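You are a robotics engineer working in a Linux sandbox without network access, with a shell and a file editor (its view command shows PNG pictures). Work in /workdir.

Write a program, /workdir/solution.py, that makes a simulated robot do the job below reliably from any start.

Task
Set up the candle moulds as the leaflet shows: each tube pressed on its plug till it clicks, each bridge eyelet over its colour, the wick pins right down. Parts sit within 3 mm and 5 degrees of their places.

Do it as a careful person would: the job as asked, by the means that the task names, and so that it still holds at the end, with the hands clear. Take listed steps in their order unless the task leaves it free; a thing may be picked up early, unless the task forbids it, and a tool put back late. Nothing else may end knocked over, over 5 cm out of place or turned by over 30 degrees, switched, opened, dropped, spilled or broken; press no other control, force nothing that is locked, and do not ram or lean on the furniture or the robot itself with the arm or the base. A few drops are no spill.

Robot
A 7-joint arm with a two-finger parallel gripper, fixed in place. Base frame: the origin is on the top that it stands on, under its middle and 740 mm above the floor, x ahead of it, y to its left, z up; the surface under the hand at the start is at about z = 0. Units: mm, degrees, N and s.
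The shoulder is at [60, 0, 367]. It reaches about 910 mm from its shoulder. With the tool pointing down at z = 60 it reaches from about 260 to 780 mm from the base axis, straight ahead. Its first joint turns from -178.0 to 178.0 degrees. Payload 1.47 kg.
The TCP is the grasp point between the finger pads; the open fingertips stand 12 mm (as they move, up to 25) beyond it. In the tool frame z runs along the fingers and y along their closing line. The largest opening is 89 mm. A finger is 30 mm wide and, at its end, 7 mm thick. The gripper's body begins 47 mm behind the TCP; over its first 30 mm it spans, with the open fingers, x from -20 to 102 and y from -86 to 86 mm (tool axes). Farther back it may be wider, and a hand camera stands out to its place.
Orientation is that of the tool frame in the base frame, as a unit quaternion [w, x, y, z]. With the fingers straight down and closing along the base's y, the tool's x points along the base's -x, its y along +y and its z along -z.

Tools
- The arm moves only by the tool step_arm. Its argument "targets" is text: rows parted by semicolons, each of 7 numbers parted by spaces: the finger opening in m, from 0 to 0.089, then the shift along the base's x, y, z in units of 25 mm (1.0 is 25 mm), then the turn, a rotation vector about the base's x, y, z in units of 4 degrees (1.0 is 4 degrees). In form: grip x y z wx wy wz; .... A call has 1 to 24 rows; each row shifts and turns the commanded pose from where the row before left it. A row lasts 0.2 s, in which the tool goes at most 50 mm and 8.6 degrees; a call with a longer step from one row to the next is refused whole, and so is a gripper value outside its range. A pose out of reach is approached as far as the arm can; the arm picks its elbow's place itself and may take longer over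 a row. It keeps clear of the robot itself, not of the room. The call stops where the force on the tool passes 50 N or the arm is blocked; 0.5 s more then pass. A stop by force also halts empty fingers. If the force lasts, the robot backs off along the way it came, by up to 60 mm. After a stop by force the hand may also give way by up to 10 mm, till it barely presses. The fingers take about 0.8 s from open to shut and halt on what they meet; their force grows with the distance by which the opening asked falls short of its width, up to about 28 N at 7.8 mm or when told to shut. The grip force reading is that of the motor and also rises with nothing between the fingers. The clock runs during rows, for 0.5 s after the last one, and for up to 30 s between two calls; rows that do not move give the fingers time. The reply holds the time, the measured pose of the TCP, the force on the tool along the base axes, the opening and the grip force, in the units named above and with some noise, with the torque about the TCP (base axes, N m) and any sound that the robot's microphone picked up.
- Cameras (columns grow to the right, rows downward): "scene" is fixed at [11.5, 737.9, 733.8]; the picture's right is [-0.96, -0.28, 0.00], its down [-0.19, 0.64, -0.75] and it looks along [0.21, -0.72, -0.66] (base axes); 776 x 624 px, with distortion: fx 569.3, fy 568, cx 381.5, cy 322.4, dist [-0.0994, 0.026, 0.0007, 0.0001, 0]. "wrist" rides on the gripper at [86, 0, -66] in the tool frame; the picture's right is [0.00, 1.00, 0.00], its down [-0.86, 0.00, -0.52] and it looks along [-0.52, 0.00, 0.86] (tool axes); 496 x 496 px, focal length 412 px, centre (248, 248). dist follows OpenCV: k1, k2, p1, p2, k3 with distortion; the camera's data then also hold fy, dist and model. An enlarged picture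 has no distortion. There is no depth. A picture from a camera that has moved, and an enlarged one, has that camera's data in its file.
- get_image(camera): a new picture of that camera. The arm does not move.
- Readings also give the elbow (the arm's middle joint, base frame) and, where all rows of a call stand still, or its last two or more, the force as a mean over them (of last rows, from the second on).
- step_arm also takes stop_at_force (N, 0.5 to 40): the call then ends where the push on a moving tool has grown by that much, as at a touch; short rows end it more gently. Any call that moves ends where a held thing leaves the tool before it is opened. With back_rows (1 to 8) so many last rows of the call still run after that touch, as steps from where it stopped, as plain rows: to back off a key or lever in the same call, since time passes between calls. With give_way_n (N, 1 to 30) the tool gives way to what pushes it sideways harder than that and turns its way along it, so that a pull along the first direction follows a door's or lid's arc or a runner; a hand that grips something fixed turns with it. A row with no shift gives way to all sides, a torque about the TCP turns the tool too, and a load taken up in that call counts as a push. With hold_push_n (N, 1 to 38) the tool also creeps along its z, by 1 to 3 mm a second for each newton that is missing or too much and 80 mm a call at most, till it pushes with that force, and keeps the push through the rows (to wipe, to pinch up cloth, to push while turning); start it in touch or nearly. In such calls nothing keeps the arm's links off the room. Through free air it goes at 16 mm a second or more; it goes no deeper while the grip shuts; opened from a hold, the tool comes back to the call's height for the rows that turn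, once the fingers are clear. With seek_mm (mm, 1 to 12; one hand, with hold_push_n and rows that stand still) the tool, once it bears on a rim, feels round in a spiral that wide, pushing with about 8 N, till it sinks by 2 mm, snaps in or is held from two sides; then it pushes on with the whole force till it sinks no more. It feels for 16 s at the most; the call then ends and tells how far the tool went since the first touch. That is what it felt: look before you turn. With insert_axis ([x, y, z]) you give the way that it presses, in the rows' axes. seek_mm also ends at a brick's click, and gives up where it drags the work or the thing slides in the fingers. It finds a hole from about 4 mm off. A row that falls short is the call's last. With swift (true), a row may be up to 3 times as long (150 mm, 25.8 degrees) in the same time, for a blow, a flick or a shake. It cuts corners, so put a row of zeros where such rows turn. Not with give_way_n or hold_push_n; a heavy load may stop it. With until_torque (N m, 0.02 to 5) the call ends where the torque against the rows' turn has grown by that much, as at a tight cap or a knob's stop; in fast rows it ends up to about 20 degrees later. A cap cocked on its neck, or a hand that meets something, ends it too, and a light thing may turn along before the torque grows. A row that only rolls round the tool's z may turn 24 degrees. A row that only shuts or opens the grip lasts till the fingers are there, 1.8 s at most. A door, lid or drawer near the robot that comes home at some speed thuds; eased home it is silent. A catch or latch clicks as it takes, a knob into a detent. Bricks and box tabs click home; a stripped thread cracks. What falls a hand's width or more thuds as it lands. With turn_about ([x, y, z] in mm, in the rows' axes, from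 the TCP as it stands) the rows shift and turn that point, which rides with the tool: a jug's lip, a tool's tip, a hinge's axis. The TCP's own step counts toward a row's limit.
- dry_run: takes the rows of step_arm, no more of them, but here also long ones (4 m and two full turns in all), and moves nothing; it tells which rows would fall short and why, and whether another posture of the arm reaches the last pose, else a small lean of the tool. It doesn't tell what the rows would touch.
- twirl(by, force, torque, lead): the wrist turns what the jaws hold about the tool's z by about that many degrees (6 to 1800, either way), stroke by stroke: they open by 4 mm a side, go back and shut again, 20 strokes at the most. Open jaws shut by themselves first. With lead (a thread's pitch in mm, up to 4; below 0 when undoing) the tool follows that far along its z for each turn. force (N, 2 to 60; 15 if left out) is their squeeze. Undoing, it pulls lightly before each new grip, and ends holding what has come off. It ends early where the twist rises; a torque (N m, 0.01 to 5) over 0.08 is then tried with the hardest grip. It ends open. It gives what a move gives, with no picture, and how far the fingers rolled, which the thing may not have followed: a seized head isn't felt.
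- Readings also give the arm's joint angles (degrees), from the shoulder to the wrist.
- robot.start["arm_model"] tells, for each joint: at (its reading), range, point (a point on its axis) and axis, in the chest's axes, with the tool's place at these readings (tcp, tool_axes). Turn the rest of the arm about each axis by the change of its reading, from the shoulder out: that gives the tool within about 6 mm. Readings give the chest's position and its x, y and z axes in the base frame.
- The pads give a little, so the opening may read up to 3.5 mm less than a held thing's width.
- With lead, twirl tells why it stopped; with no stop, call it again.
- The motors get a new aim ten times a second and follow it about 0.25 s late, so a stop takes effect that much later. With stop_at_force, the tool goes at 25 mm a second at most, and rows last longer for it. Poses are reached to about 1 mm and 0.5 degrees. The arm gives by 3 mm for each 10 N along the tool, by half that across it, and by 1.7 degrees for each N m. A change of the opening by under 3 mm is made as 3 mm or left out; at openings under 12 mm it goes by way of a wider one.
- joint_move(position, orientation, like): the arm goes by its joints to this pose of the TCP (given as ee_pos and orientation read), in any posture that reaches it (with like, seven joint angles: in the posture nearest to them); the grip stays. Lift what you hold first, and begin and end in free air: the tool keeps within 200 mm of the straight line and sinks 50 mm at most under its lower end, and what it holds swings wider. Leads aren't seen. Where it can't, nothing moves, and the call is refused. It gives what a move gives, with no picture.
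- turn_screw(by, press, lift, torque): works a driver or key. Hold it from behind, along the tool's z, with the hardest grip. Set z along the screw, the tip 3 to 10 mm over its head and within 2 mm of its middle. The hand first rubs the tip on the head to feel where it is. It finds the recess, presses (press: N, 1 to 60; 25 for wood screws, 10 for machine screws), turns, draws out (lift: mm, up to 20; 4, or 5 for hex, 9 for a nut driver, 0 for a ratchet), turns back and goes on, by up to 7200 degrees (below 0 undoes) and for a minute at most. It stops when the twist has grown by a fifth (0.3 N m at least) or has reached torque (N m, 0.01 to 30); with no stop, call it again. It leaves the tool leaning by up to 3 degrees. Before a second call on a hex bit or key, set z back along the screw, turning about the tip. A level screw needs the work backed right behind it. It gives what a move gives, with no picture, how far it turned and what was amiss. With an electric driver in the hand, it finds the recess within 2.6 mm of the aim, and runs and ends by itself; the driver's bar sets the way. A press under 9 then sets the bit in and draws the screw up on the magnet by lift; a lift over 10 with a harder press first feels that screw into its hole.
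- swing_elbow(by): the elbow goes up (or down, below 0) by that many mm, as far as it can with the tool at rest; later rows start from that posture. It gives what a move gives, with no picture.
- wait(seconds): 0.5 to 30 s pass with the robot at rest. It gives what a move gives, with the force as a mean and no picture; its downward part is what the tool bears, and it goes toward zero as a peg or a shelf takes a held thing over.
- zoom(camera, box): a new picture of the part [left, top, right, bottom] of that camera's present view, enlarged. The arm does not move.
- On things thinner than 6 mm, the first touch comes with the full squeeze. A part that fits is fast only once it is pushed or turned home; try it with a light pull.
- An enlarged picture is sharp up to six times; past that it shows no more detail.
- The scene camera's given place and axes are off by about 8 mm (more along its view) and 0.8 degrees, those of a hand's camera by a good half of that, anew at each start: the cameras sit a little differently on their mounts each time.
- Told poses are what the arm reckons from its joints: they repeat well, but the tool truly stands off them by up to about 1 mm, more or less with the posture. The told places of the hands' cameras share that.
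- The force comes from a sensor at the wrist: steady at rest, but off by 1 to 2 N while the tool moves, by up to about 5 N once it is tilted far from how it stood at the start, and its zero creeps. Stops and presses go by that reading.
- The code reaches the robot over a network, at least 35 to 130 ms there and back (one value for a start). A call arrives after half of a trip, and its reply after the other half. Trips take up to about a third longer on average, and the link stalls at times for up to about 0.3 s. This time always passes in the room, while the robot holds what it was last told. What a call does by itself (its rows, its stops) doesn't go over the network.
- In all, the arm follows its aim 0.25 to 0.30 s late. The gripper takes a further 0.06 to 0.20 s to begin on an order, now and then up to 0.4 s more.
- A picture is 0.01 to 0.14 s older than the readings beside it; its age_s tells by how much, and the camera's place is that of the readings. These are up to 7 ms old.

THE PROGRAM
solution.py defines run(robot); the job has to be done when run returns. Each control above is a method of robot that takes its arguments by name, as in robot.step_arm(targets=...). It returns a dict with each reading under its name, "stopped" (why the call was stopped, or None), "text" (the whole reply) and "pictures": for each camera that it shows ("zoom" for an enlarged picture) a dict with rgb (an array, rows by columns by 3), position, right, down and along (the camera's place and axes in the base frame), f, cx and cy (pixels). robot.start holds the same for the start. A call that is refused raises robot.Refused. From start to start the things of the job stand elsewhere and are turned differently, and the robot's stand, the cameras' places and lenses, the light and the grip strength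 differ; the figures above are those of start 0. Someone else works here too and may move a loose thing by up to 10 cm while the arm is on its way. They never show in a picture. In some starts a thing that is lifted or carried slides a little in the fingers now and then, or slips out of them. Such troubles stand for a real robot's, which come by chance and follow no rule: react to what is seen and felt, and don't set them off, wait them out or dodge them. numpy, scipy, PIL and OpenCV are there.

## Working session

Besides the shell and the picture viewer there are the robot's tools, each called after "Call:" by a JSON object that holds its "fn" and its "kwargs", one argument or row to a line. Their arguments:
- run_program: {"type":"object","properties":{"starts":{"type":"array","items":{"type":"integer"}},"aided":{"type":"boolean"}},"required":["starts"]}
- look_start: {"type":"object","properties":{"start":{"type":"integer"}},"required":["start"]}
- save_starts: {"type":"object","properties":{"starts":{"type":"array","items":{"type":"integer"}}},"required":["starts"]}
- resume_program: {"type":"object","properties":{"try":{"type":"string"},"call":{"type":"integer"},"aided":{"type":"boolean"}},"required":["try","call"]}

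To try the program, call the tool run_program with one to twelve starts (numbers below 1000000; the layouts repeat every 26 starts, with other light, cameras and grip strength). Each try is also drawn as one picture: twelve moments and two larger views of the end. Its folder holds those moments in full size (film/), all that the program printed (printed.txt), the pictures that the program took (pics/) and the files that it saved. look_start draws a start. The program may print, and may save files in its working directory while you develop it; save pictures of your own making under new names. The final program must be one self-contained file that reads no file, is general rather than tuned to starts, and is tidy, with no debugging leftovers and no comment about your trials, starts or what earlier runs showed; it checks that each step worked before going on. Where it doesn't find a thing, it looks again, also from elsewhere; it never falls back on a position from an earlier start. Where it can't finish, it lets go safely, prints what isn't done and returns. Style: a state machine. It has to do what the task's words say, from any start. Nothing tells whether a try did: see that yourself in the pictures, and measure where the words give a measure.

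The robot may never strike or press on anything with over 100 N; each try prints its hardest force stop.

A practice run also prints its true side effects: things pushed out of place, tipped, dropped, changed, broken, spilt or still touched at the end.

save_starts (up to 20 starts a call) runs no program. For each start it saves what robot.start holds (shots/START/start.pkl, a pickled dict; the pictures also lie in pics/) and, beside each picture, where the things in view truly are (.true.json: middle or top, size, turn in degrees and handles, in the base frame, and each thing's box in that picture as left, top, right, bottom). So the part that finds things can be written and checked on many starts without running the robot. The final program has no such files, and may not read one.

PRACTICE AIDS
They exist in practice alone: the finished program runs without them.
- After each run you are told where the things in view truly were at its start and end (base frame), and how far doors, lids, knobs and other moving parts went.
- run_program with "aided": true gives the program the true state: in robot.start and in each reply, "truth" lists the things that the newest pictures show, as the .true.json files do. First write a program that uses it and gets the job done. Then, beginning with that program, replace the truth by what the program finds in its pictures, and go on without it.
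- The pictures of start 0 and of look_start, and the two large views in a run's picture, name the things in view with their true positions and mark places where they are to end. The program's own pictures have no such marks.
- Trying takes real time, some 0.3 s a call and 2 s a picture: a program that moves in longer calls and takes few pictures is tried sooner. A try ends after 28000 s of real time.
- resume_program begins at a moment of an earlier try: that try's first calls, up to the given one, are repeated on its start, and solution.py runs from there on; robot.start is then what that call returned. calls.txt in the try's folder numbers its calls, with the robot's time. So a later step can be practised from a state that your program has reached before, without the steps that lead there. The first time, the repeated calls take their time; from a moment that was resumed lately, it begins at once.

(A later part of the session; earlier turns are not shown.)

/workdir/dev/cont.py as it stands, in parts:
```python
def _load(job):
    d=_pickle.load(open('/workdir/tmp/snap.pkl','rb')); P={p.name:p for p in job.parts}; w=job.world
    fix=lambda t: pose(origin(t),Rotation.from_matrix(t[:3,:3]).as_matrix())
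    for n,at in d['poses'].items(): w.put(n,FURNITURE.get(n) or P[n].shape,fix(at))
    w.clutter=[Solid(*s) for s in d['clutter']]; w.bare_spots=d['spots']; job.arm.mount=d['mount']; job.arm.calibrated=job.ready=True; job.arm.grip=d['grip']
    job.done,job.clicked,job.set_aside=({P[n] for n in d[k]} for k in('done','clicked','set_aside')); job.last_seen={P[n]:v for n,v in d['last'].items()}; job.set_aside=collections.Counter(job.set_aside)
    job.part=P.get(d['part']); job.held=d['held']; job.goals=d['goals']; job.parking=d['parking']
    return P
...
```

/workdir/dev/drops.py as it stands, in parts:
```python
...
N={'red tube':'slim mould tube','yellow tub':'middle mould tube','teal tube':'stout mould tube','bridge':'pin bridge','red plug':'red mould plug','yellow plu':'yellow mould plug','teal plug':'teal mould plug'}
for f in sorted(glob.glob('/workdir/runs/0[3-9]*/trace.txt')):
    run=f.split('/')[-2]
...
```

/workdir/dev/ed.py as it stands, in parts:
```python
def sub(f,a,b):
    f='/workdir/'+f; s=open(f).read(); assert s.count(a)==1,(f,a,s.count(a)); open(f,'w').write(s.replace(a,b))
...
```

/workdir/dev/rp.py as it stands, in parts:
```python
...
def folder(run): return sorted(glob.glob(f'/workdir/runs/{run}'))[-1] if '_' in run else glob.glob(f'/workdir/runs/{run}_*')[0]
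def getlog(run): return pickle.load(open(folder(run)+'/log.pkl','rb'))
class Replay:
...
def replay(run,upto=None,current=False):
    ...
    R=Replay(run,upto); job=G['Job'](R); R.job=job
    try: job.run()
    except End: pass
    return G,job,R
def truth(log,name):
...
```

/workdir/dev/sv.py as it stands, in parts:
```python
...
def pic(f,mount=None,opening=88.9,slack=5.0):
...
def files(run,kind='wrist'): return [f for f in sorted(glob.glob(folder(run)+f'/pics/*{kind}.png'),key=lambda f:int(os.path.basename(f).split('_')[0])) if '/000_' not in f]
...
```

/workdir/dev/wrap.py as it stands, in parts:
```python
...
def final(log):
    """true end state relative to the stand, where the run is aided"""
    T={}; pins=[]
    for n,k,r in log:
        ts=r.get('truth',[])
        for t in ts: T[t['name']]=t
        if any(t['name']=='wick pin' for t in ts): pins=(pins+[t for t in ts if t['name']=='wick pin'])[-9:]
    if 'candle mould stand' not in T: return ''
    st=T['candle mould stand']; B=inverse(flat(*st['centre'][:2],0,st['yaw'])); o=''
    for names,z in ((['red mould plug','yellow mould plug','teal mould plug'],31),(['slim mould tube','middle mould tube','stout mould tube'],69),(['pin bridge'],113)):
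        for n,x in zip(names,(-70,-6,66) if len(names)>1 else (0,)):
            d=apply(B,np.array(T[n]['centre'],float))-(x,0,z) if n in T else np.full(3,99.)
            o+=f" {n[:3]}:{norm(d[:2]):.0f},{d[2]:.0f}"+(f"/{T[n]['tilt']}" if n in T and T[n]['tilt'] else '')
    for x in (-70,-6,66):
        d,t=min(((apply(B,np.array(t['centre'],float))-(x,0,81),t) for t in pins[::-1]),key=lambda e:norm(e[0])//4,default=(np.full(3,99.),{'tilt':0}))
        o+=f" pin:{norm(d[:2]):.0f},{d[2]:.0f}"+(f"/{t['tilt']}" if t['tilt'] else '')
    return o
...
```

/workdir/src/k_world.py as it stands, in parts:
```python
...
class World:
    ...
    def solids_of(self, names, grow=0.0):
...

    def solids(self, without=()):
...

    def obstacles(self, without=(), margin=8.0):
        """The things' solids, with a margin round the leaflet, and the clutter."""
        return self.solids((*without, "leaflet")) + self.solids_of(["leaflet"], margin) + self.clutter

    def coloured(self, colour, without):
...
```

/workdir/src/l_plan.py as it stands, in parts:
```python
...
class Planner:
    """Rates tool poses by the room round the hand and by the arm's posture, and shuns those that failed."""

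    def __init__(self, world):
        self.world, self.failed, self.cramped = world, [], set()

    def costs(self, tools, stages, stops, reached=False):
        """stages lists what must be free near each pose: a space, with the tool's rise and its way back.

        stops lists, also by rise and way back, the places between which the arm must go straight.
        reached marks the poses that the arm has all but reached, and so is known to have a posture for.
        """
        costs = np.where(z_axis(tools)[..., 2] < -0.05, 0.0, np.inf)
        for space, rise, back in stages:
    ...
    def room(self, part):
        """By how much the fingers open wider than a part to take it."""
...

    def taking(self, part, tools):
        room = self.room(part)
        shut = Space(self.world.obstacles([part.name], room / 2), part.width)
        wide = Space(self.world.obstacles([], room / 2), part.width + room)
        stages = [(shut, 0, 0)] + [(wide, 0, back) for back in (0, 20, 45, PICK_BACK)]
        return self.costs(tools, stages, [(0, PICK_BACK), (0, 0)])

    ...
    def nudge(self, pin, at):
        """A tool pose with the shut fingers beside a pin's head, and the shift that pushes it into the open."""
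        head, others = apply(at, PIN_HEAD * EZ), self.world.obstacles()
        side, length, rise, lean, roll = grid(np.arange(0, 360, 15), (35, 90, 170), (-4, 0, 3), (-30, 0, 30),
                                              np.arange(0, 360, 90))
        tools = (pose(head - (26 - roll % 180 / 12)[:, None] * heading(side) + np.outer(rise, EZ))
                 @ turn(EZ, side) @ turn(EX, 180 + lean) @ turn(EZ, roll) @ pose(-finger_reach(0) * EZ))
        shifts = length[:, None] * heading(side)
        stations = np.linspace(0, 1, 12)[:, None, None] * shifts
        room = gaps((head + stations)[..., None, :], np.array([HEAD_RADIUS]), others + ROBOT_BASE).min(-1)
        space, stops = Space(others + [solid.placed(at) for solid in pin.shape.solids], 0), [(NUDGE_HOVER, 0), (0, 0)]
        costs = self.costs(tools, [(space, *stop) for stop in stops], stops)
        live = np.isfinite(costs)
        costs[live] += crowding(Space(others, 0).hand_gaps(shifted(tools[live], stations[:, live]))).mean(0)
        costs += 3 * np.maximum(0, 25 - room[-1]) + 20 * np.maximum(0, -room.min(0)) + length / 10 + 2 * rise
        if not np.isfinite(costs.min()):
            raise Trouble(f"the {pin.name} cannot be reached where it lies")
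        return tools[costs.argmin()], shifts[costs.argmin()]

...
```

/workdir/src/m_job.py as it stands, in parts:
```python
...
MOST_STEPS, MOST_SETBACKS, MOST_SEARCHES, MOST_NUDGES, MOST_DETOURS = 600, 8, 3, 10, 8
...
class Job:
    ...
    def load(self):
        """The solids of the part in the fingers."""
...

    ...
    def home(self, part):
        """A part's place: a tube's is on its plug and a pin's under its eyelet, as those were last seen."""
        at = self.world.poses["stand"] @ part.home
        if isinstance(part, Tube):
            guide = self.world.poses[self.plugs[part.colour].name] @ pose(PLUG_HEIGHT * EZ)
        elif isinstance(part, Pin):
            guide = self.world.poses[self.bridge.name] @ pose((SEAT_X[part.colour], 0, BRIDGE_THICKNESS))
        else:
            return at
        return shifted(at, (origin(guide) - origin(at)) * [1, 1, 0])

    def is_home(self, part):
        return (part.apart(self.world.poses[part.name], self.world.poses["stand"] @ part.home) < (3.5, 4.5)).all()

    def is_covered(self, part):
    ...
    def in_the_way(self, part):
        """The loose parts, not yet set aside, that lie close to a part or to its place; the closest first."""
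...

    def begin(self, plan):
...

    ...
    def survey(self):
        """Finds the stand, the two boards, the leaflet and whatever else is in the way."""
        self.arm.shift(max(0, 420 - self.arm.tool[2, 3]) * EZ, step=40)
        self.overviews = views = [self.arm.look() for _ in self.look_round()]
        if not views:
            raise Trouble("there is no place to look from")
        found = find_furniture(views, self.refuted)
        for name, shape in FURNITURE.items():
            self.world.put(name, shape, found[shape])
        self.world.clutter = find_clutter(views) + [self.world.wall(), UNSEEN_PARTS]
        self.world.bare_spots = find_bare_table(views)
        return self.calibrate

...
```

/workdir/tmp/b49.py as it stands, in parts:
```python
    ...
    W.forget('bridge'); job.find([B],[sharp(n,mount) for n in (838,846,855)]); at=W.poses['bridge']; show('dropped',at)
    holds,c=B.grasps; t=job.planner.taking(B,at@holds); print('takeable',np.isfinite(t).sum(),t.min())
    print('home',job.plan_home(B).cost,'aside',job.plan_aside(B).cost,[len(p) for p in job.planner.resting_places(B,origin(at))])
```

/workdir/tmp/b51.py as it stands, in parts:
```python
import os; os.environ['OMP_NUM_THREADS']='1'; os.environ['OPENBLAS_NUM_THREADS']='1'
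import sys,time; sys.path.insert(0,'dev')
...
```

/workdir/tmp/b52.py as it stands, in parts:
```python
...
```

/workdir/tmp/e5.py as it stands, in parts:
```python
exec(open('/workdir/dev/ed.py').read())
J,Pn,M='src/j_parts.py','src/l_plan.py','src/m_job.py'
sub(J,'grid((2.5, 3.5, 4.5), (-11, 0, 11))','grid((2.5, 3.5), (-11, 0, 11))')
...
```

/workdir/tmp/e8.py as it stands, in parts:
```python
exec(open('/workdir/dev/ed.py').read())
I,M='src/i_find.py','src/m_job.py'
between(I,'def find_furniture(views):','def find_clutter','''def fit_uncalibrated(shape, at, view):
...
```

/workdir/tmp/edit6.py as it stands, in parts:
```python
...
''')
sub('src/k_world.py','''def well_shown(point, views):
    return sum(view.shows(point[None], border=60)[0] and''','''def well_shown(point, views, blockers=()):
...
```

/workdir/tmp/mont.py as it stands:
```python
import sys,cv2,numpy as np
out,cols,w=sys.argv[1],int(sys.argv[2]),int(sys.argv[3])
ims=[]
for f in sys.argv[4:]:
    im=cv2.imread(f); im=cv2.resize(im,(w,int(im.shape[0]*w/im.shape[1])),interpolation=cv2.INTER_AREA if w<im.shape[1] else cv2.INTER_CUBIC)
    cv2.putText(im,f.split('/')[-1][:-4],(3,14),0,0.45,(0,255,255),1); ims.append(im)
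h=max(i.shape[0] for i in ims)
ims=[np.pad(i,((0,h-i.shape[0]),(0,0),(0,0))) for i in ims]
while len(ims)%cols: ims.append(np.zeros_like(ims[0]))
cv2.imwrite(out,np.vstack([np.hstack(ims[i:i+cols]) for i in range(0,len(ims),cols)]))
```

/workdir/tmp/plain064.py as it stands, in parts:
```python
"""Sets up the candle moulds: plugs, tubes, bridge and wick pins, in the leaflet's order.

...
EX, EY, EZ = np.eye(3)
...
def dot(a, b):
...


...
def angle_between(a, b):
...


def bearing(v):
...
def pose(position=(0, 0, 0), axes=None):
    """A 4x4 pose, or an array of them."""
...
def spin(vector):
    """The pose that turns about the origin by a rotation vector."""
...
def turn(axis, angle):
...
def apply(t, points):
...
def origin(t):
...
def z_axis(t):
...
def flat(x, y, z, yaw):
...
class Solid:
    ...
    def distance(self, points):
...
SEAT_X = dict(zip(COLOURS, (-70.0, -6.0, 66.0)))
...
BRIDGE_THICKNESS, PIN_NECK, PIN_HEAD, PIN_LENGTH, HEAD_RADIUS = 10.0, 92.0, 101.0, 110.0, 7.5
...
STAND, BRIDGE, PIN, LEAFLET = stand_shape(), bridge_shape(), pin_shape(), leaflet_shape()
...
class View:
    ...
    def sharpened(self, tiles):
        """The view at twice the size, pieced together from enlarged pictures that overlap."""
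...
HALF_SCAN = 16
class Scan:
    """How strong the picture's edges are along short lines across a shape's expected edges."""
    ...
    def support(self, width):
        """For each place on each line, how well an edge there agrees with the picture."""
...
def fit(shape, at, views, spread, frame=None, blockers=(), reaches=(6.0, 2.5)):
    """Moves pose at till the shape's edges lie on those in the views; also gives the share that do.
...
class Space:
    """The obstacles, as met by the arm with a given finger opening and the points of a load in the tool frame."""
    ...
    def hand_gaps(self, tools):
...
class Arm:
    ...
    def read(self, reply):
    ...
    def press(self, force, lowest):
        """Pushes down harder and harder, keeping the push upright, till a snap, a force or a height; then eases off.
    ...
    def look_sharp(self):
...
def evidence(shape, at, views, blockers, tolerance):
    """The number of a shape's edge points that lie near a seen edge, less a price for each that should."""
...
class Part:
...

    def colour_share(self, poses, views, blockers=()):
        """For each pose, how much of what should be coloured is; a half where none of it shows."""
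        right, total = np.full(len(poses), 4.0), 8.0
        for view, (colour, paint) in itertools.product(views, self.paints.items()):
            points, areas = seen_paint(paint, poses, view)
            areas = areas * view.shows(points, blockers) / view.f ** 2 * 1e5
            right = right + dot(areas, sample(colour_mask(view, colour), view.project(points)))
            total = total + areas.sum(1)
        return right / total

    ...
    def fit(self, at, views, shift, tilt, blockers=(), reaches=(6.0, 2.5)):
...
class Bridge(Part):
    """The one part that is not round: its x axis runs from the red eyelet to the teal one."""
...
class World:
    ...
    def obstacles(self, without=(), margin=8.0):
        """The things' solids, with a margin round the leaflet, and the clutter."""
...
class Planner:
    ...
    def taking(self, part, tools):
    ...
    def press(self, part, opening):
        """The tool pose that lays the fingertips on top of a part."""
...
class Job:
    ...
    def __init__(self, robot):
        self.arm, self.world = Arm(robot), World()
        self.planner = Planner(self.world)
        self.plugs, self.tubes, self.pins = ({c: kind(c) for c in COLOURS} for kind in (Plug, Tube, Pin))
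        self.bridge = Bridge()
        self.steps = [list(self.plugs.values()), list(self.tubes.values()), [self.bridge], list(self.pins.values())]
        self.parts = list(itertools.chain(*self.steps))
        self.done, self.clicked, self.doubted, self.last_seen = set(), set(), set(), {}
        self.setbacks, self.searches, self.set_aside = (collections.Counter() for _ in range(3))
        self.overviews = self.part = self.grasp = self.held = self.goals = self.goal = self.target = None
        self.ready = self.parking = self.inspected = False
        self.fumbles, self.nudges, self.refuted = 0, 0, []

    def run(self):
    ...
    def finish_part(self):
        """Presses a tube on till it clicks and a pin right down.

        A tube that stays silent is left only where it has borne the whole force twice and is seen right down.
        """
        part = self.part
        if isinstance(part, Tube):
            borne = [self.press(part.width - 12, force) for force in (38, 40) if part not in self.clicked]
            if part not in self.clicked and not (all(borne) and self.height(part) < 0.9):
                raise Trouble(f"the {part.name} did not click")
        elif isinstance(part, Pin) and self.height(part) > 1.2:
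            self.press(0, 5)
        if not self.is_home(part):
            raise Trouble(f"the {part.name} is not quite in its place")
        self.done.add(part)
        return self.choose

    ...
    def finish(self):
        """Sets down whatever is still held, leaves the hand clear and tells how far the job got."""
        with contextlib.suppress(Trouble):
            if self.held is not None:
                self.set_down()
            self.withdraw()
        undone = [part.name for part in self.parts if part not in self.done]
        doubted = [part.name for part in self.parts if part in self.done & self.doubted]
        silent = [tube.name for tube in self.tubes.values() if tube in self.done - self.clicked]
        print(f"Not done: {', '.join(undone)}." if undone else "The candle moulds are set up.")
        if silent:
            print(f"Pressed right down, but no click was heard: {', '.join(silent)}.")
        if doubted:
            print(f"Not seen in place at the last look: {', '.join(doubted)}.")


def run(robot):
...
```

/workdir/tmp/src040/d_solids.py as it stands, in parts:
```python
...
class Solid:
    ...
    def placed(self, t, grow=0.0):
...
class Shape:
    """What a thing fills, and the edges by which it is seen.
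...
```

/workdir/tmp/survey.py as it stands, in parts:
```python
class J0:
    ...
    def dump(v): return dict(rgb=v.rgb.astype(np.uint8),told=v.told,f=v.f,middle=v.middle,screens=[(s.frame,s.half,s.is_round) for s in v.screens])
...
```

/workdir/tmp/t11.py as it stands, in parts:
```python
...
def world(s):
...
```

```bash
cd /workdir && python - <<'E'
import sys,subprocess; sys.path.insert(0,'dev')
from rp import *
R=Replay('063_start1049',None)
ks=sorted(R.files); print([(k,os.path.basename(R.files[k] or '')) for k in ks if 25<k<100 or 140<k<170])
pick=lambda lo:R.files[next(k for k in ks if k>=lo)]
subprocess.run(['python','tmp/mont.py','tmp/m.png','4','380',glob.glob('runs/062_start1049/pics/655_*.png')[0],pick(30),pick(160),pick(422)])
E
sed -n 1,249p src/f_vision.py | grep -n -A62 "^class Scan" | cut -c1-150
```

```text
[(26, '1002_zoom.png'), (27, '1003_zoom.png'), (28, '1004_zoom.png'), (38, '1014_wrist.png'), (39, '1015_zoom.png'), (40, '1016_zoom.png'), (41, '1017_zoom.png'), (42, '1018_zoom.png'), (64, '1040_wrist.png'), (65, '1041_wrist.png'), (66, '1042_zoom.png'), (67, '1043_zoom.png'), (68, '1044_zoom.png'), (69, '1045_zoom.png'), (81, '1058_wrist.png'), (82, '1059_zoom.png'), (83, '1060_zoom.png'), (84, '1061_zoom.png'), (85, '1062_zoom.png'), (95, '1072_zoom.png'), (145, '1123_wrist.png'), (146, '1124_zoom.png'), (147, '1125_zoom.png'), (148, '1126_zoom.png'), (149, '1127_zoom.png'), (153, '1131_wrist.png'), (154, '1132_zoom.png'), (155, '1133_zoom.png'), (156, '1134_zoom.png'), (157, '1135_zoom.png'), (161, '1139_wrist.png'), (162, '1140_zoom.png'), (163, '1141_zoom.png'), (164, '1142_zoom.png'), (165, '1143_zoom.png')]
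92:class Scan:
93-    """How strong the picture's edges are along short lines across a shape's expected edges."""
94-
95-    def __init__(self, view, shape, at, reach, blockers):
96-        points, tangents = shape.edges(apply(inverse(at), view.eye))
97-        shown = view.shows(apply(at, points), blockers, border=6)
98-        self.view, self.own = view, points[shown]
99-        self.points = apply(at, self.own)
100-        self.count = len(self.points)
101-        if self.count == 0:
102-            return
103-        self.pixels = view.project(self.points)
104-        tangents = unit(view.project(self.points + 0.1 * tangents[shown] @ at[:3, :3].T) - self.pixels)
105-        self.normals = tangents[:, ::-1] * [-1, 1]
106-        self.per_mm = view.f / np.median(view.depth(self.points))
107-        self.step = max(0.6, reach * self.per_mm / HALF_SCAN)
108-        across = np.arange(-HALF_SCAN - 1, HALF_SCAN + 2)[:, None, None] * self.step * self.normals[:, None, None]
109-        beside = np.linspace(-1, 1, 5)[:, None] * max(2.0, 0.6 * self.per_mm) * tangents[:, None, None]
110-        tones = sample(view.tones(max(0.8, 0.6 * self.step)), self.pixels[:, None, None] + across + beside).mean(2)
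111-        slope = (tones[:, 2:] - tones[:, :-2]) * [1, 0.8, 0.6]
112-        self.strength = norm(slope)
113-        self.noise = 0.012 + 1.5 * np.percentile(self.strength, 35)
114-
115-    def support(self, width):
116-        """For each place on each line, how well an edge there agrees with the picture."""
117-        s = self.strength
118-        peaks = (s >= ndimage.maximum_filter1d(s, 3, axis=1)) * s ** 2 / (s ** 2 + (1.5 * self.noise) ** 2)
119-        peaks *= 0.6 + 0.4 * s / s.max(1, keepdims=True).clip(1e-6)
120-        peaks[:, [0, -1]] = 0
121-        places = np.arange(s.shape[1])
122-        spread = np.exp(-0.5 * ((places[:, None] - places) / width) ** 2)
123-        support = (peaks[:, :, None] * spread).max(1)
124-        support[:, [0, -1]] = support.mean(1, keepdims=True) * 0.5
125-        return support
126-
127-    def nearest(self, width):
128-        """The offset (pixels) of the best edge near the middle of each line, and how far it is trusted."""
129-        s = self.strength
130-        inner, before, after = s[:, 1:-1], s[:, :-2], s[:, 2:]
131-        offsets = np.arange(1 - HALF_SCAN, HALF_SCAN) + np.clip(
132-            0.5 * (after - before) / np.maximum(2 * inner - before - after, 1e-9), -0.5, 0.5)
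133-        offsets = offsets * self.step
134-        trust = ((inner >= before) & (inner > after)) * inner ** 2 / (inner ** 2 + (1.5 * self.noise) ** 2)
135-        best = (trust * np.sqrt(inner) * np.exp(-0.5 * (offsets / width) ** 2)).argmax(1)
136-        rows = np.arange(self.count)
137-        return offsets[rows, best], trust[rows, best]
138-
139-    def slopes(self, frame):
140-        """Pixels across each edge for a shift (mm) and a turn (degrees) of the shape in a frame's axes."""
141-        view = self.view
142-        across = self.normals @ view.pose[:3, :2].T * view.f
143-        across -= dot(self.normals, self.pixels - view.middle)[:, None] * z_axis(view.pose)
144-        across /= view.depth(self.points)[:, None]
145-        levers = np.radians(np.cross(self.points - origin(frame), across))
146-        return np.hstack([across @ frame[:3, :3], levers @ frame[:3, :3]])
147-
148-
149-def nudge(frame, change):
150-    """The motion that a shift and a turn in a frame's axes amount to."""
151-    shift, rotation = change.reshape(2, 3) @ frame[:3, :3].T
152-    return pose(origin(frame) + shift) @ spin(rotation) @ pose(-origin(frame))
153-
154-
```

View /workdir/tmp/m.png

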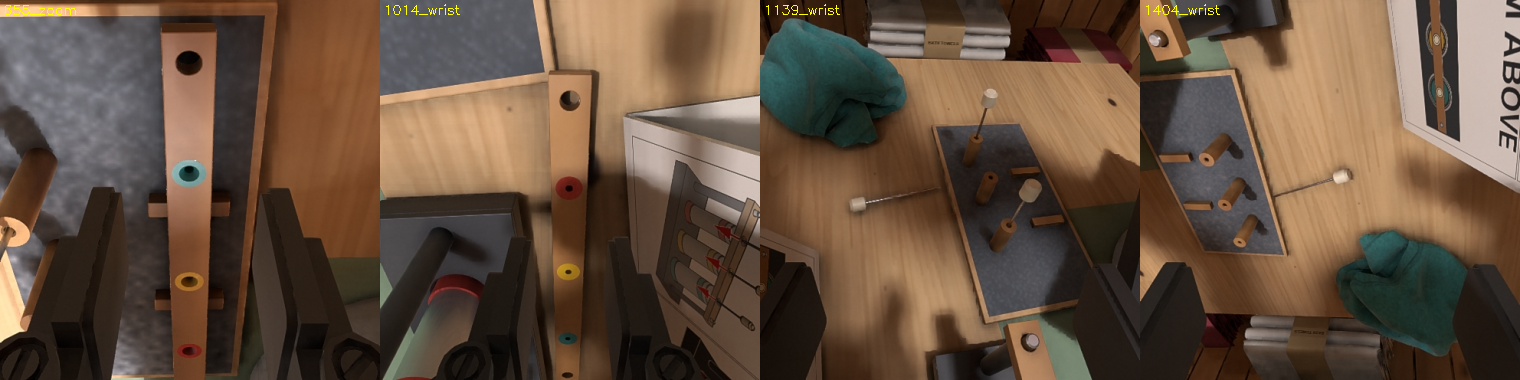

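```bash
cd /workdir && cat > tmp/n63.py <<'E'
import sys; sys.path.insert(0,'dev')
from rp import *
G,job,R=replay('063_start1049',405); globals().update({k:v for k,v in G.items() if not k.startswith('__')})
W=job.world; P=job.planner; pin=job.pins['yellow']; at=W.poses[pin.name]
pickle.dump(dict(poses=dict(W.poses),failed=P.failed),open('tmp/n63.pkl','wb'))
print('head',apply(at,PIN_HEAD*EZ),'tip',origin(at))
print([t for i,_,t in truth(getlog('063_start1049'),'wick pin') if 140<i<166 and t['centre'][2]<20][-1])
holds,c=pin.grasps; spun=turn(EZ,pin.spins)[:,None]@holds; t=P.taking(pin,at@spun); print('takeable',np.isfinite(t).sum(),t.min())
names=['table']+['base']*5+[n for n in W.poses if n!='leaflet' for _ in W.shapes[n].solids]+['leaflet']*3+['clutter']*len(W.clutter)
T=(at@spun).reshape(-1,4,4); wide=Space(W.obstacles(),31)
for i in np.argsort(T[:,2,2])[:6]:
    g=wide.hand_gaps(T[i][None])[0]; print(round(angle_between(z_axis(T[i]),-EZ)),[(names[j],round(float(g[j]),1)) for j in np.argsort(g)[:3]])
for s in W.clutter: print(origin(s.frame),bearing(s.frame[:3,0]),s.half,s.distance(apply(at,PIN_HEAD*EZ)[None]))
E
timeout 550 python tmp/n63.py 2>&1 | tail -20 | cut -c1-220
```

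```text
Setback: the bridge cannot be taken where it lies
Setback: the arm stopped on its way: stopped in row 3: the held thing left the tool; the commanded pose is now the measured one
Setback: the arm stopped on its way: stopped in row 8: the held thing left the tool; the commanded pose is now the measured one
Setback: the wick pin (red) did not go in
Setback: the wick pin (red) has slid in the fingers
head [ 137.92 -381.28    7.5 ] tip [  54.67 -324.45    1.08]
{'name': 'wick pin', 'centre': [100.0, -354.0, 5.0], 'size': [15.0, 15.0, 110.0], 'yaw': -124.0, 'tilt': 86, 'foot_top_z': [-7.0, 17.0]}
takeable 0 inf
11 [('clutter', -13.1), ('table', 0.2), ('wick pin (yellow)', 8.0)]
11 [('clutter', -14.3), ('table', -0.9), ('wick pin (yellow)', 8.0)]
11 [('clutter', -16.0), ('table', -2.7), ('wick pin (yellow)', 8.1)]
11 [('clutter', -11.3), ('table', 2.0), ('wick pin (yellow)', 8.0)]
11 [('clutter', -15.8), ('table', 3.8), ('wick pin (yellow)', 8.0)]
11 [('clutter', -11.3), ('leaflet', -1.3), ('table', 2.0)]
[  33.97 -522.88   38.  ] 14.03624439239502 [109.68 106.4   38.  ] [26.15]
[627.75 324.75  38.  ] 45.00000000000001 [ 76.34 109.22  38.  ] [770.51]
[-400.26 -673.26  750.  ] 45.00000000000001 [300. 900. 750.] [287.01]
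```

```bash
cd /workdir && python - <<'E'
exec(open('dev/ed.py').read())
sub('src/k_world.py','''    def obstacles(self, without=(), margin=8.0):
        """The things' solids, with a margin round the leaflet, and the clutter."""
        return self.solids((*without, "leaflet")) + self.solids_of(["leaflet"], margin) + self.clutter
''','''    def obstacles(self, without=(), tight=False):
        """The things' solids and the clutter, with an ample or a tight margin round that and the leaflet."""
        clutter = [solid.placed(np.eye(4), -14.0) for solid in self.clutter] if tight else self.clutter
        return self.solids((*without, "leaflet")) + self.solids_of(["leaflet"], 3.5 if tight else 8.0) + clutter
''')
sub('src/l_plan.py','''        room = self.room(part)
        shut = Space(self.world.obstacles([part.name], room / 2), part.width)
        wide = Space(self.world.obstacles([], room / 2), part.width + room)
''','''        shut = Space(self.world.obstacles([part.name], part in self.cramped), part.width)
        wide = Space(self.world.obstacles([], part in self.cramped), part.width + self.room(part))
''')
sub('src/l_plan.py','''    """Rates tool poses by the room round the hand and by the arm's posture, and shuns those that failed."""
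''','''    """Rates tool poses by the room round the hand and by the arm's posture, and shuns those that failed.

    cramped holds the parts that cannot be taken with the usual room to spare.
    """
''')
sub('src/l_plan.py','''        costs += 3 * np.maximum(0, 25 - room[-1]) + 20 * np.maximum(0, -room.min(0)) + length / 10 + 2 * rise
''','''        tip_first = np.maximum(0, dot(shifts, -z_axis(at)))
        costs += 3 * np.maximum(0, 25 - room[-1]) + 20 * np.maximum(0, -room.min(0)) + length / 10 + 2 * rise + tip_first
''')
sub('src/m_job.py','''        if isinstance(part, Pin):
            if abs(self.world.poses[part.name][2, 2]) < 0.3 and self.nudges < MOST_NUDGES:
                return self.nudge
        elif self.setbacks[part]:
            for clearing in map(self.plan_aside, self.in_the_way(part)):
                if np.isfinite(clearing.cost):
                    return self.begin(clearing)
        self.planner.cramped.update(parts)
''','''        if part not in self.planner.cramped:
            self.planner.cramped.update(parts)
        elif isinstance(part, Pin):
            if abs(self.world.poses[part.name][2, 2]) < 0.3 and self.nudges < MOST_NUDGES:
                return self.nudge
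        else:
            for clearing in map(self.plan_aside, self.in_the_way(part)):
                if np.isfinite(clearing.cost):
                    return self.begin(clearing)
''')
E
python dev/lint.py; grep -n -A14 "^class Shape" src/d_solids.py | cut -c1-140
cat > tmp/ud.py <<'E'
import os; os.environ['OMP_NUM_THREADS']='1'; os.environ['OPENBLAS_NUM_THREADS']='1'
import sys,json; sys.path.insert(0,'dev')
from sv import *
from multiprocessing import Pool
def mouth(r): return Shape(BRIDGE.solids,[(x,BRIDGE_THICKNESS,r) for x in SEAT_X.values()],spacing=1.0)
SH={r:mouth(r) for r in (1.8,2.1,2.4,4.3)}
def one(run):
    try:
        tr=open(folder(run)+'/trace.txt').read().split('\n'); R=Replay(run,None)
        n=[int(l.split()[0]) for l in tr if 'let_go bridge' in l][-1]; ks=[k for k in sorted(R.files) if n<=k<n+9]
        if run[:3]=='063': mount=pickle.load(open('tmp/snap.pkl','rb'))['mount']
        else:
            l=next(l for l in tr if ' calibrate' in l); a,b=[np.array(x.split(']')[0].replace(',',' ').split(),float) for x in l.split('[')[1:3]]; mount=pose(a)@spin(b)
        v=[pic(R.files[k],mount,31,0.0) for k in ks]; v=v[0].sharpened(v[1:5]) if len(v)>=5 else v[0]
        t=[t for i,_,t in truth(R.log,'pin bridge') if i<=ks[0]][-1]
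        at,ag=Bridge().fit(flat(*t['centre'][:2],108,t['yaw']),[v],2,2.5)
        o=f'{run} tilt {t["tilt"]} ag {ag:.2f}'
        for r,s in SH.items():
            sc=Scan(v,s,at,1.6,()); o+=f' | r{r} n{sc.count} {sc.support(0.4*sc.per_mm/sc.step)[:,HALF_SCAN].mean():.2f} e{evidence(s,at,[v],(),0.4):.0f}'
        return o
    except Exception as e: return f'{run} {e!r}'
with Pool(2) as p:
    for s in p.imap(one,[d.split('/')[1] for d in sorted(glob.glob('runs/*/trace.txt')) if d[5:8] in('034','035','036','038','039','046','052','053','063')]): print(s,flush=True)
E
timeout 560 python tmp/ud.py 2>&1 | tail -42 | cut -c1-130
```

```text
LONG [1771]
82:class Shape:
83-    """What a thing fills, and the edges by which it is seen.
84-
85-    rings are circles (x, z, radius) round the z direction, barrels are cylinders (x, radius, low, high)
86-    seen by their outline, and lines are straight edges.
87-    """
88-
89-    def __init__(self, solids, rings=(), barrels=(), lines=(), spacing=2.5):
90-        self.solids, self.rings, self.barrels, self.lines, self.spacing = solids, rings, barrels, lines, spacing
91-        self.cores = [solid.placed(np.eye(4), -0.15) for solid in solids]
92-
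93-    def curves(self, eye):
94-        """Points and tangents of each edge, for an eye given in the shape's own frame."""
95-        for x, z, radius in self.rings:
96-            spokes = heading(np.linspace(0, 360, max(20, int(6.3 * radius / self.spacing)), endpoint=False))
034_start13 tilt 0 ag 0.97 | r1.8 n60 0.37 e1 | r2.1 n60 0.36 e1 | r2.4 n60 0.23 e-7 | r4.3 n74 0.81 e34
034_start14 tilt 0 ag 0.94 | r1.8 n60 0.17 e-11 | r2.1 n60 0.18 e-10 | r2.4 n60 0.20 e-9 | r4.3 n81 0.84 e39
034_start23 tilt 0 ag 0.95 | r1.8 n60 0.19 e-10 | r2.1 n60 0.22 e-8 | r2.4 n60 0.23 e-7 | r4.3 n81 0.88 e43
034_start7 tilt 0 ag 0.97 | r1.8 n60 0.20 e-9 | r2.1 n60 0.20 e-9 | r2.4 n60 0.20 e-9 | r4.3 n81 0.91 e46
035_start21 tilt 0 ag 0.90 | r1.8 n60 0.12 e-14 | r2.1 n60 0.13 e-13 | r2.4 n60 0.14 e-13 | r4.3 n81 0.71 e30
035_start24 tilt 0 ag 0.94 | r1.8 n40 0.45 e4 | r2.1 n40 0.46 e4 | r2.4 n40 0.35 e-0 | r4.3 n54 0.76 e22
035_start25 tilt 0 ag 0.93 | r1.8 n60 0.11 e-14 | r2.1 n60 0.13 e-13 | r2.4 n60 0.14 e-13 | r4.3 n81 0.79 e36
035_start5 IndexError('list index out of range')
035_start8 tilt 0 ag 0.95 | r1.8 n60 0.18 e-10 | r2.1 n60 0.20 e-9 | r2.4 n60 0.23 e-7 | r4.3 n81 0.80 e37
036_start0 tilt 0 ag 0.92 | r1.8 n60 0.08 e-16 | r2.1 n60 0.10 e-15 | r2.4 n60 0.12 e-14 | r4.3 n81 0.84 e40
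036_start22 tilt 0 ag 0.95 | r1.8 n60 0.17 e-11 | r2.1 n60 0.17 e-11 | r2.4 n60 0.18 e-10 | r4.3 n81 0.90 e44
036_start4 tilt 0 ag 0.94 | r1.8 n60 0.12 e-14 | r2.1 n60 0.14 e-12 | r2.4 n60 0.16 e-11 | r4.3 n81 0.83 e39
036_start6 tilt 0 ag 0.95 | r1.8 n60 0.18 e-10 | r2.1 n60 0.17 e-11 | r2.4 n60 0.20 e-9 | r4.3 n81 0.92 e46
036_start9 tilt 0 ag 0.93 | r1.8 n60 0.10 e-15 | r2.1 n60 0.12 e-14 | r2.4 n60 0.15 e-12 | r4.3 n81 0.83 e39
038_start10 tilt 0 ag 0.94 | r1.8 n60 0.32 e-2 | r2.1 n60 0.31 e-2 | r2.4 n60 0.28 e-4 | r4.3 n75 0.93 e43
038_start11 tilt 0 ag 0.89 | r1.8 n40 0.11 e-10 | r2.1 n40 0.12 e-9 | r2.4 n40 0.15 e-8 | r4.3 n59 0.83 e28
038_start12 tilt 0 ag 0.91 | r1.8 n60 0.28 e-4 | r2.1 n60 0.31 e-3 | r2.4 n60 0.22 e-8 | r4.3 n81 0.81 e37
038_start15 tilt 0 ag 0.94 | r1.8 n20 0.41 e1 | r2.1 n20 0.36 e0 | r2.4 n20 0.27 e-2 | r4.3 n27 0.93 e16
038_start30 tilt 0 ag 0.93 | r1.8 n60 0.15 e-12 | r2.1 n60 0.17 e-11 | r2.4 n60 0.16 e-11 | r4.3 n81 0.87 e42
039_start17 tilt 0 ag 0.92 | r1.8 n60 0.11 e-14 | r2.1 n60 0.12 e-14 | r2.4 n60 0.14 e-13 | r4.3 n81 0.88 e43
039_start18 tilt 0 ag 0.91 | r1.8 n60 0.12 e-14 | r2.1 n60 0.11 e-14 | r2.4 n60 0.15 e-12 | r4.3 n81 0.87 e42
039_start19 tilt 0 ag 0.91 | r1.8 n52 0.19 e-8 | r2.1 n51 0.19 e-8 | r2.4 n51 0.18 e-9 | r4.3 n69 0.94 e41
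039_start20 tilt 0 ag 0.92 | r1.8 n40 0.11 e-10 | r2.1 n40 0.13 e-9 | r2.4 n40 0.13 e-9 | r4.3 n54 0.89 e29
039_start31 tilt 0 ag 0.94 | r1.8 n60 0.16 e-11 | r2.1 n60 0.18 e-10 | r2.4 n60 0.21 e-9 | r4.3 n81 0.94 e48
046_start103 tilt 0 ag 0.95 | r1.8 n60 0.10 e-15 | r2.1 n60 0.12 e-14 | r2.4 n60 0.14 e-13 | r4.3 n81 0.77 e34
046_start81 tilt 0 ag 0.91 | r1.8 n60 0.16 e-12 | r2.1 n60 0.16 e-12 | r2.4 n60 0.15 e-12 | r4.3 n81 0.55 e16
046_start82 tilt 0 ag 0.92 | r1.8 n60 0.10 e-15 | r2.1 n60 0.14 e-13 | r2.4 n60 0.17 e-11 | r4.3 n81 0.88 e43
046_start94 tilt 0 ag 0.92 | r1.8 n20 0.38 e1 | r2.1 n20 0.24 e-2 | r2.4 n20 0.16 e-4 | r4.3 n27 0.93 e16
046_start99 tilt 0 ag 0.91 | r1.8 n58 0.10 e-15 | r2.1 n58 0.11 e-14 | r2.4 n58 0.13 e-13 | r4.3 n79 0.69 e27
052_start1007 tilt 0 ag 0.86 | r1.8 n40 0.12 e-9 | r2.1 n40 0.11 e-9 | r2.4 n40 0.12 e-9 | r4.3 n59 0.76 e24
052_start1015 tilt 0 ag 0.94 | r1.8 n60 0.17 e-11 | r2.1 n60 0.18 e-10 | r2.4 n60 0.20 e-9 | r4.3 n81 0.88 e43
052_start1016 tilt 0 ag 0.93 | r1.8 n20 0.42 e1 | r2.1 n20 0.45 e2 | r2.4 n20 0.36 e0 | r4.3 n27 0.93 e16
052_start1018 tilt 0 ag 0.89 | r1.8 n58 0.09 e-15 | r2.1 n58 0.12 e-13 | r2.4 n58 0.14 e-12 | r4.3 n79 0.80 e36
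053_start1019 tilt 0 ag 0.95 | r1.8 n60 0.18 e-10 | r2.1 n60 0.17 e-11 | r2.4 n60 0.18 e-10 | r4.3 n81 0.92 e46
053_start1020 tilt 0 ag 0.93 | r1.8 n60 0.12 e-14 | r2.1 n60 0.13 e-13 | r2.4 n60 0.17 e-11 | r4.3 n81 0.86 e41
053_start1021 tilt 0 ag 0.95 | r1.8 n60 0.37 e1 | r2.1 n60 0.35 e0 | r2.4 n60 0.26 e-5 | r4.3 n81 0.91 e46
053_start1022 tilt 0 ag 0.95 | r1.8 n60 0.17 e-11 | r2.1 n60 0.19 e-9 | r2.4 n60 0.19 e-9 | r4.3 n81 0.86 e41
053_start1041 tilt 0 ag 0.96 | r1.8 n60 0.17 e-11 | r2.1 n60 0.18 e-10 | r2.4 n60 0.19 e-10 | r4.3 n81 0.84 e40
063_start1049 tilt 180 ag 0.72 | r1.8 n60 0.90 e33 | r2.1 n60 0.93 e35 | r2.4 n60 0.63 e17 | r4.3 n81 0.04 e-25
```

```bash
cd /workdir && python - <<'E'
exec(open('dev/ed.py').read())
sub('src/l_plan.py','''        costs += 3 * np.maximum(0, 25 - room[-1]) + 20 * np.maximum(0, -room.min(0)) + length / 10 + 2 * rise + tip_first
''','''        costs += 3 * np.maximum(0, 25 - room[-1]) + 20 * np.maximum(0, -room.min(0))
        costs += length / 10 + 2 * rise + tip_first
''')
sub('src/j_parts.py','''    def colour_share(self, poses, views, blockers=()):
        """An eyelet counts''','''    def is_upside_down(self, at, view):
        """Whether the eyelets show their narrow ends and not their wide mouths."""
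        narrow, wide = (Shape(BRIDGE.solids, [(x, BRIDGE_THICKNESS, radius) for x in SEAT_X.values()])
                        for radius in (2.0, 4.3))
        return evidence(narrow, at, [view], (), 0.4) > evidence(wide, at, [view], (), 0.4) + 8

    def colour_share(self, poses, views, blockers=()):
        """An eyelet counts''')
sub('src/m_job.py','self.ready = self.parking = self.inspected = False','self.ready = self.parking = self.inspected = self.bridge_overturned = False')
sub('src/m_job.py','''        """Presses a tube on till it clicks and a pin right down.
''','''        """Presses a tube on till it clicks and a pin right down, and looks which way up the bridge is.
''')
sub('src/m_job.py','''            self.press(0, 5)
''','''            self.press(0, 5)
        elif isinstance(part, Bridge):
            self.bridge_overturned = part.is_upside_down(self.world.poses[part.name], self.arm.look_sharp())
''')
sub('src/m_job.py','''        undone = [part.name for part in self.parts if part not in self.done]
''','''        undone = [part.name for part in self.parts if part not in self.done]
        if self.bridge_overturned:
            undone.append("turning the bridge the right way up")
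''')
E
python dev/lint.py; python dev/build.py && cp solution.py tmp/plain064.py && python - <<'E'
s=open('tmp/ud.py').read()
a=s.index("        for r,s in SH.items():"); b=s.index("        return o")
s=s[:a]+"        o=f'tilt {t[\"tilt\"]} upside_down {Bridge().is_upside_down(at,v)}'\n"+s[b:]
open('tmp/ud2.py','w').write(s)
E
timeout 400 python tmp/ud2.py 2>&1 | sort | uniq -c | cut -c1-100; timeout 150 python tmp/b52.py 2>&1 | grep -E "home|Error" | cut -c1-100
```

```text
2453 lines
      1 035_start5 IndexError('list index out of range')
     37 tilt 0 upside_down False
      1 tilt 180 upside_down True
home 41.3913146977675
home 49.53484101167832
home 41.8023969881368
home 42.724497831228
```

Call:
{"fn": "run_program", "kwargs": {
  "starts": [1049,1053,1054,1055,1056]
}}

```text
start 1049: the program ran to its end; ended at 1050 s after 722 calls; force stops 0; side effects: none; picture: runs/064_start1049/film.png
truly, at the start (base frame, mm): candle mould stand middle [288.0, -107.0, 62.0], turned -138.0 degrees; red mould plug middle [329.0, 143.0, 19.0], turned -79.0 degrees; wick pin middle [87.0, -230.0, 63.0], turned -135.0 degrees; yellow mould plug middle [422.0, 73.0, 19.0], turned -120.0 degrees; wick pin middle [45.0, -272.0, 63.0], turned -135.0 degrees; teal mould plug middle [480.0, 35.0, 19.0], turned -134.0 degrees; wick pin middle [3.0, -315.0, 63.0], turned -135.0 degrees; pin bridge middle [-4.0, -223.0, 21.0], turned -135.0 degrees; slim mould tube middle [402.0, 198.0, 24.0], turned -114.0 degrees; middle mould tube middle [458.0, 136.0, 28.0], turned 175.0 degrees; stout mould tube middle [556.0, 70.0, 32.0], turned -148.0 degrees; pin board middle [21.0, -247.0, 27.0], turned -135.0 degrees; leaflet middle [416.0, -286.0, 133.0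], turned -133.0 degrees; teal t-shirt middle [19.0, -533.0, 30.0], its own corners (two of the hem, then the upper outer ends) [[-31.0, -506.0, 1.0], [22.0, -470.0, 1.0], [74.0, -452.0, 1.0], [38.0, -577.0, 1.0]], the middle of its top edge [47.0, -488.0, 33.0], 21% lying open
truly, at the end (base frame, mm): candle mould stand middle [288.0, -107.0, 62.0], turned -138.0 degrees; red mould plug middle [341.0, -60.0, 31.0], turned -127.0 degrees; wick pin middle [341.0, -61.0, 80.0], turned -138.0 degrees; yellow mould plug middle [293.0, -104.0, 31.0], turned 148.0 degrees; wick pin middle [294.0, -104.0, 80.0], turned -138.0 degrees; teal mould plug middle [239.0, -150.0, 31.0], turned -137.0 degrees; wick pin middle [240.0, -151.0, 80.0], turned -153.0 degrees; pin bridge middle [289.0, -107.0, 113.0], turned -138.0 degrees; slim mould tube middle [341.0, -60.0, 69.0], turned 53.0 degrees; middle mould tube middle [293.0, -104.0, 69.0], turned 22.0 degrees; stout mould tube middle [239.0, -150.0, 69.0], turned 6.0 degrees; pin board middle [21.0, -248.0, 27.0], turned -135.0 degrees; leaflet middle [416.0, -286.0, 133.0], turned -133.0 degrees
Setback: the red tube has slid in the fingers
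Setback: the bridge has slid in the fingers
The candle moulds are set up.

start 1053: the program ran to its end; ended at 1047 s after 710 calls; force stops 0; side effects: none; picture: runs/064_start1053/film.png
truly, at the start (base frame, mm): candle mould stand middle [323.0, -366.0, 62.0], turned -95.0 degrees; red mould plug middle [228.0, -207.0, 15.0], turned 24.0 degrees; wick pin middle [250.0, -601.0, 63.0], turned -84.0 degrees; yellow mould plug middle [293.0, -136.0, 19.0], turned -82.0 degrees; wick pin middle [256.0, -660.0, 63.0], turned -84.0 degrees; teal mould plug middle [362.0, -166.0, 19.0], turned -89.0 degrees; wick pin middle [263.0, -720.0, 63.0], turned -84.0 degrees; pin bridge middle [187.0, -667.0, 21.0], turned -84.0 degrees; slim mould tube middle [212.0, -119.0, 24.0], turned -44.0 degrees; middle mould tube middle [280.0, -47.0, 43.0], turned -82.0 degrees; stout mould tube middle [350.0, -61.0, 32.0], turned -83.0 degrees; tube board middle [292.0, -91.0, 4.0], turned -82.0 degrees; leaflet middle [553.0, -365.0, 133.0], turned -89.0 degrees; pin board middle [222.0, -663.0, 27.0], turned -84.0 degrees
truly, at the end (base frame, mm): candle mould stand middle [323.0, -366.0, 62.0], turned -95.0 degrees; red mould plug middle [329.0, -296.0, 31.0], turned 37.0 degrees; wick pin middle [328.0, -296.0, 80.0], turned -80.0 degrees; yellow mould plug middle [323.0, -361.0, 31.0], turned -86.0 degrees; wick pin middle [323.0, -360.0, 80.0], turned -81.0 degrees; teal mould plug middle [317.0, -432.0, 31.0], turned -109.0 degrees; wick pin middle [316.0, -431.0, 80.0], turned -166.0 degrees; pin bridge middle [322.0, -365.0, 113.0], turned -95.0 degrees; slim mould tube middle [329.0, -296.0, 69.0], turned -166.0 degrees; middle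 mould tube middle [323.0, -361.0, 69.0], turned -87.0 degrees; stout mould tube middle [317.0, -432.0, 69.0], turned -178.0 degrees; leaflet middle [553.0, -365.0, 133.0], turned -89.0 degrees; pin board middle [222.0, -663.0, 27.0], turned -84.0 degrees; tube board middle [292.0, -91.0, 4.0], turned -82.0 degrees
The candle moulds are set up.

start 1054: the program ran to its end; ended at 1109 s after 794 calls; force stops 0; side effects: none; picture: runs/064_start1054/film.png
truly, at the start (base frame, mm): candle mould stand middle [277.0, 6.0, 62.0], turned -88.0 degrees; red mould plug middle [173.0, 149.0, 16.0], turned -120.0 degrees; wick pin middle [184.0, -251.0, 63.0], turned -81.0 degrees; yellow mould plug middle [252.0, 216.0, 19.0], turned 8.0 degrees; wick pin middle [193.0, -310.0, 63.0], turned -81.0 degrees; teal mould plug middle [359.0, 204.0, 19.0], turned 89.0 degrees; wick pin middle [203.0, -369.0, 63.0], turned -81.0 degrees; pin bridge middle [125.0, -320.0, 21.0], turned -81.0 degrees; slim mould tube middle [149.0, 268.0, 24.0], turned -96.0 degrees; middle mould tube middle [253.0, 293.0, 28.0], turned -126.0 degrees; stout mould tube middle [344.0, 298.0, 32.0], turned 169.0 degrees; pin board middle [159.0, -315.0, 27.0], turned -81.0 degrees; teal t-shirt middle [390.0, -513.0, 30.0], its own corners (two of the hem, then the upper outer ends) [[336.0, -529.0, 1.0], [349.0, -467.0, 1.0], [372.0, -417.0, 1.0], [435.0, -531.0, 1.0]], the middle of its top edge [378.0, -462.0, 33.0], 21% lying open; leaflet middle [485.0, -84.0, 133.0], turned -96.0 degrees
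truly, at the end (base frame, mm): candle mould stand middle [277.0, 6.0, 62.0], turned -88.0 degrees; red mould plug middle [274.0, 76.0, 31.0], turned 171.0 degrees; wick pin middle [275.0, 76.0, 80.0], turned -73.0 degrees; yellow mould plug middle [277.0, 12.0, 31.0], turned -110.0 degrees; wick pin middle [277.0, 13.0, 80.0], turned -73.0 degrees; teal mould plug middle [280.0, -59.0, 31.0], turned -59.0 degrees; wick pin middle [280.0, -60.0, 80.0], turned -73.0 degrees; pin bridge middle [277.0, 6.0, 113.0], turned -88.0 degrees; slim mould tube middle [274.0, 76.0, 69.0], turned 104.0 degrees; middle mould tube middle [277.0, 12.0, 69.0], turned 53.0 degrees; stout mould tube middle [280.0, -59.0, 69.0], turned -64.0 degrees; pin board middle [159.0, -315.0, 27.0], turned -81.0 degrees; leaflet middle [485.0, -84.0, 133.0], turned -96.0 degrees; tube board middle [245.0, 250.0, 4.0], turned -90.0 degrees
The candle moulds are set up.

start 1055: the program ran to its end; ended at 1053 s after 741 calls; force stops 0; side effects: none; picture: runs/064_start1055/film.png
truly, at the start (base frame, mm): candle mould stand middle [326.0, -69.0, 62.0], turned -138.0 degrees; red mould plug middle [376.0, 191.0, 19.0], turned -21.0 degrees; wick pin middle [123.0, -195.0, 63.0], turned -135.0 degrees; yellow mould plug middle [425.0, 97.0, 19.0], turned -149.0 degrees; wick pin middle [80.0, -237.0, 63.0], turned -135.0 degrees; teal mould plug middle [542.0, 37.0, 19.0], turned 94.0 degrees; wick pin middle [38.0, -279.0, 63.0], turned -135.0 degrees; pin bridge middle [32.0, -187.0, 21.0], turned -135.0 degrees; slim mould tube middle [446.0, 198.0, 24.0], turned -106.0 degrees; middle mould tube middle [519.0, 215.0, 28.0], turned -111.0 degrees; stout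 mould tube middle [593.0, 134.0, 32.0], turned -9.0 degrees; tube board middle [491.0, 145.0, 4.0], turned -135.0 degrees
truly, at the end (base frame, mm): candle mould stand middle [326.0, -69.0, 62.0], turned -138.0 degrees; red mould plug middle [379.0, -23.0, 31.0], turned -24.0 degrees; wick pin middle [378.0, -22.0, 80.0], turned -141.0 degrees; yellow mould plug middle [330.0, -66.0, 31.0], turned 105.0 degrees; wick pin middle [330.0, -65.0, 80.0], turned -138.0 degrees; teal mould plug middle [276.0, -113.0, 31.0], turned -74.0 degrees; wick pin middle [277.0, -114.0, 80.0], turned -138.0 degrees; pin bridge middle [326.0, -69.0, 113.0], turned -138.0 degrees; slim mould tube middle [379.0, -23.0, 69.0], turned 31.0 degrees; middle mould tube middle [330.0, -66.0, 69.0], turned 23.0 degrees; stout mould tube middle [276.0, -113.0, 69.0], turned 8.0 degrees; tube board middle [491.0, 145.0, 4.0], turned -135.0 degrees; leaflet middle [491.0, -223.0, 133.0], turned -135.0 degrees; pin board middle [56.0, -212.0, 27.0], turned -135.0 degrees
The candle moulds are set up.

start 1056: the program ran to its end; ended at 1325 s after 942 calls; force stops 0; side effects: none; picture: runs/064_start1056/film.png
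truly, at the start (base frame, mm): candle mould stand middle [279.0, -88.0, 62.0], turned -136.0 degrees; red mould plug middle [324.0, 146.0, 19.0], turned 54.0 degrees; wick pin middle [88.0, -230.0, 63.0], turned -136.0 degrees; yellow mould plug middle [402.0, 133.0, 19.0], turned -166.0 degrees; wick pin middle [45.0, -272.0, 63.0], turned -136.0 degrees; teal mould plug middle [479.0, 22.0, 19.0], turned -118.0 degrees; wick pin middle [2.0, -313.0, 63.0], turned -136.0 degrees; pin bridge middle [-3.0, -221.0, 21.0], turned -136.0 degrees; slim mould tube middle [385.0, 209.0, 24.0], turned -67.0 degrees; middle mould tube middle [520.0, 155.0, 28.0], turned -156.0 degrees; stout mould tube middle [589.0, -16.0, 24.0], turned 89.0 degrees; leaflet middle [449.0, -234.0, 133.0], turned -138.0 degrees; tube board middle [462.0, 130.0, 4.0], turned -135.0 degrees
truly, at the end (base frame, mm): candle mould stand middle [279.0, -88.0, 62.0], turned -136.0 degrees; red mould plug middle [330.0, -40.0, 31.0], turned 67.0 degrees; wick pin middle [330.0, -41.0, 80.0], turned -136.0 degrees; yellow mould plug middle [284.0, -84.0, 31.0], turned 178.0 degrees; wick pin middle [284.0, -85.0, 80.0], turned -137.0 degrees; teal mould plug middle [232.0, -134.0, 31.0], turned -120.0 degrees; wick pin middle [232.0, -134.0, 80.0], turned -64.0 degrees; pin bridge middle [280.0, -89.0, 113.0], turned -136.0 degrees; slim mould tube middle [330.0, -40.0, 69.0], turned -105.0 degrees; middle mould tube middle [284.0, -84.0, 69.0], turned -80.0 degrees; stout mould tube middle [232.0, -134.0, 69.0], turned 86.0 degrees; pin board middle [21.0, -246.0, 27.0], turned -136.0 degrees; leaflet middle [448.0, -235.0, 133.0], turned -138.0 degrees; teal t-shirt middle [19.0, -533.0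, 30.0], its own corners (two of the hem, then the upper outer ends) [[-31.0, -506.0, 1.0], [22.0, -470.0, 1.0], [74.0, -452.0, 1.0], [38.0, -577.0, 1.0]], the middle of its top edge [47.0, -488.0, 33.0], 21% lying open
Setback: the arm stopped on its way: stopped in row 7: the held thing left the tool; the commanded pose is now the measured one
Setback: the arm stopped on its way: stopped in row 12: the held thing left the tool; the commanded pose is now the measured one
The candle moulds are set up.
```

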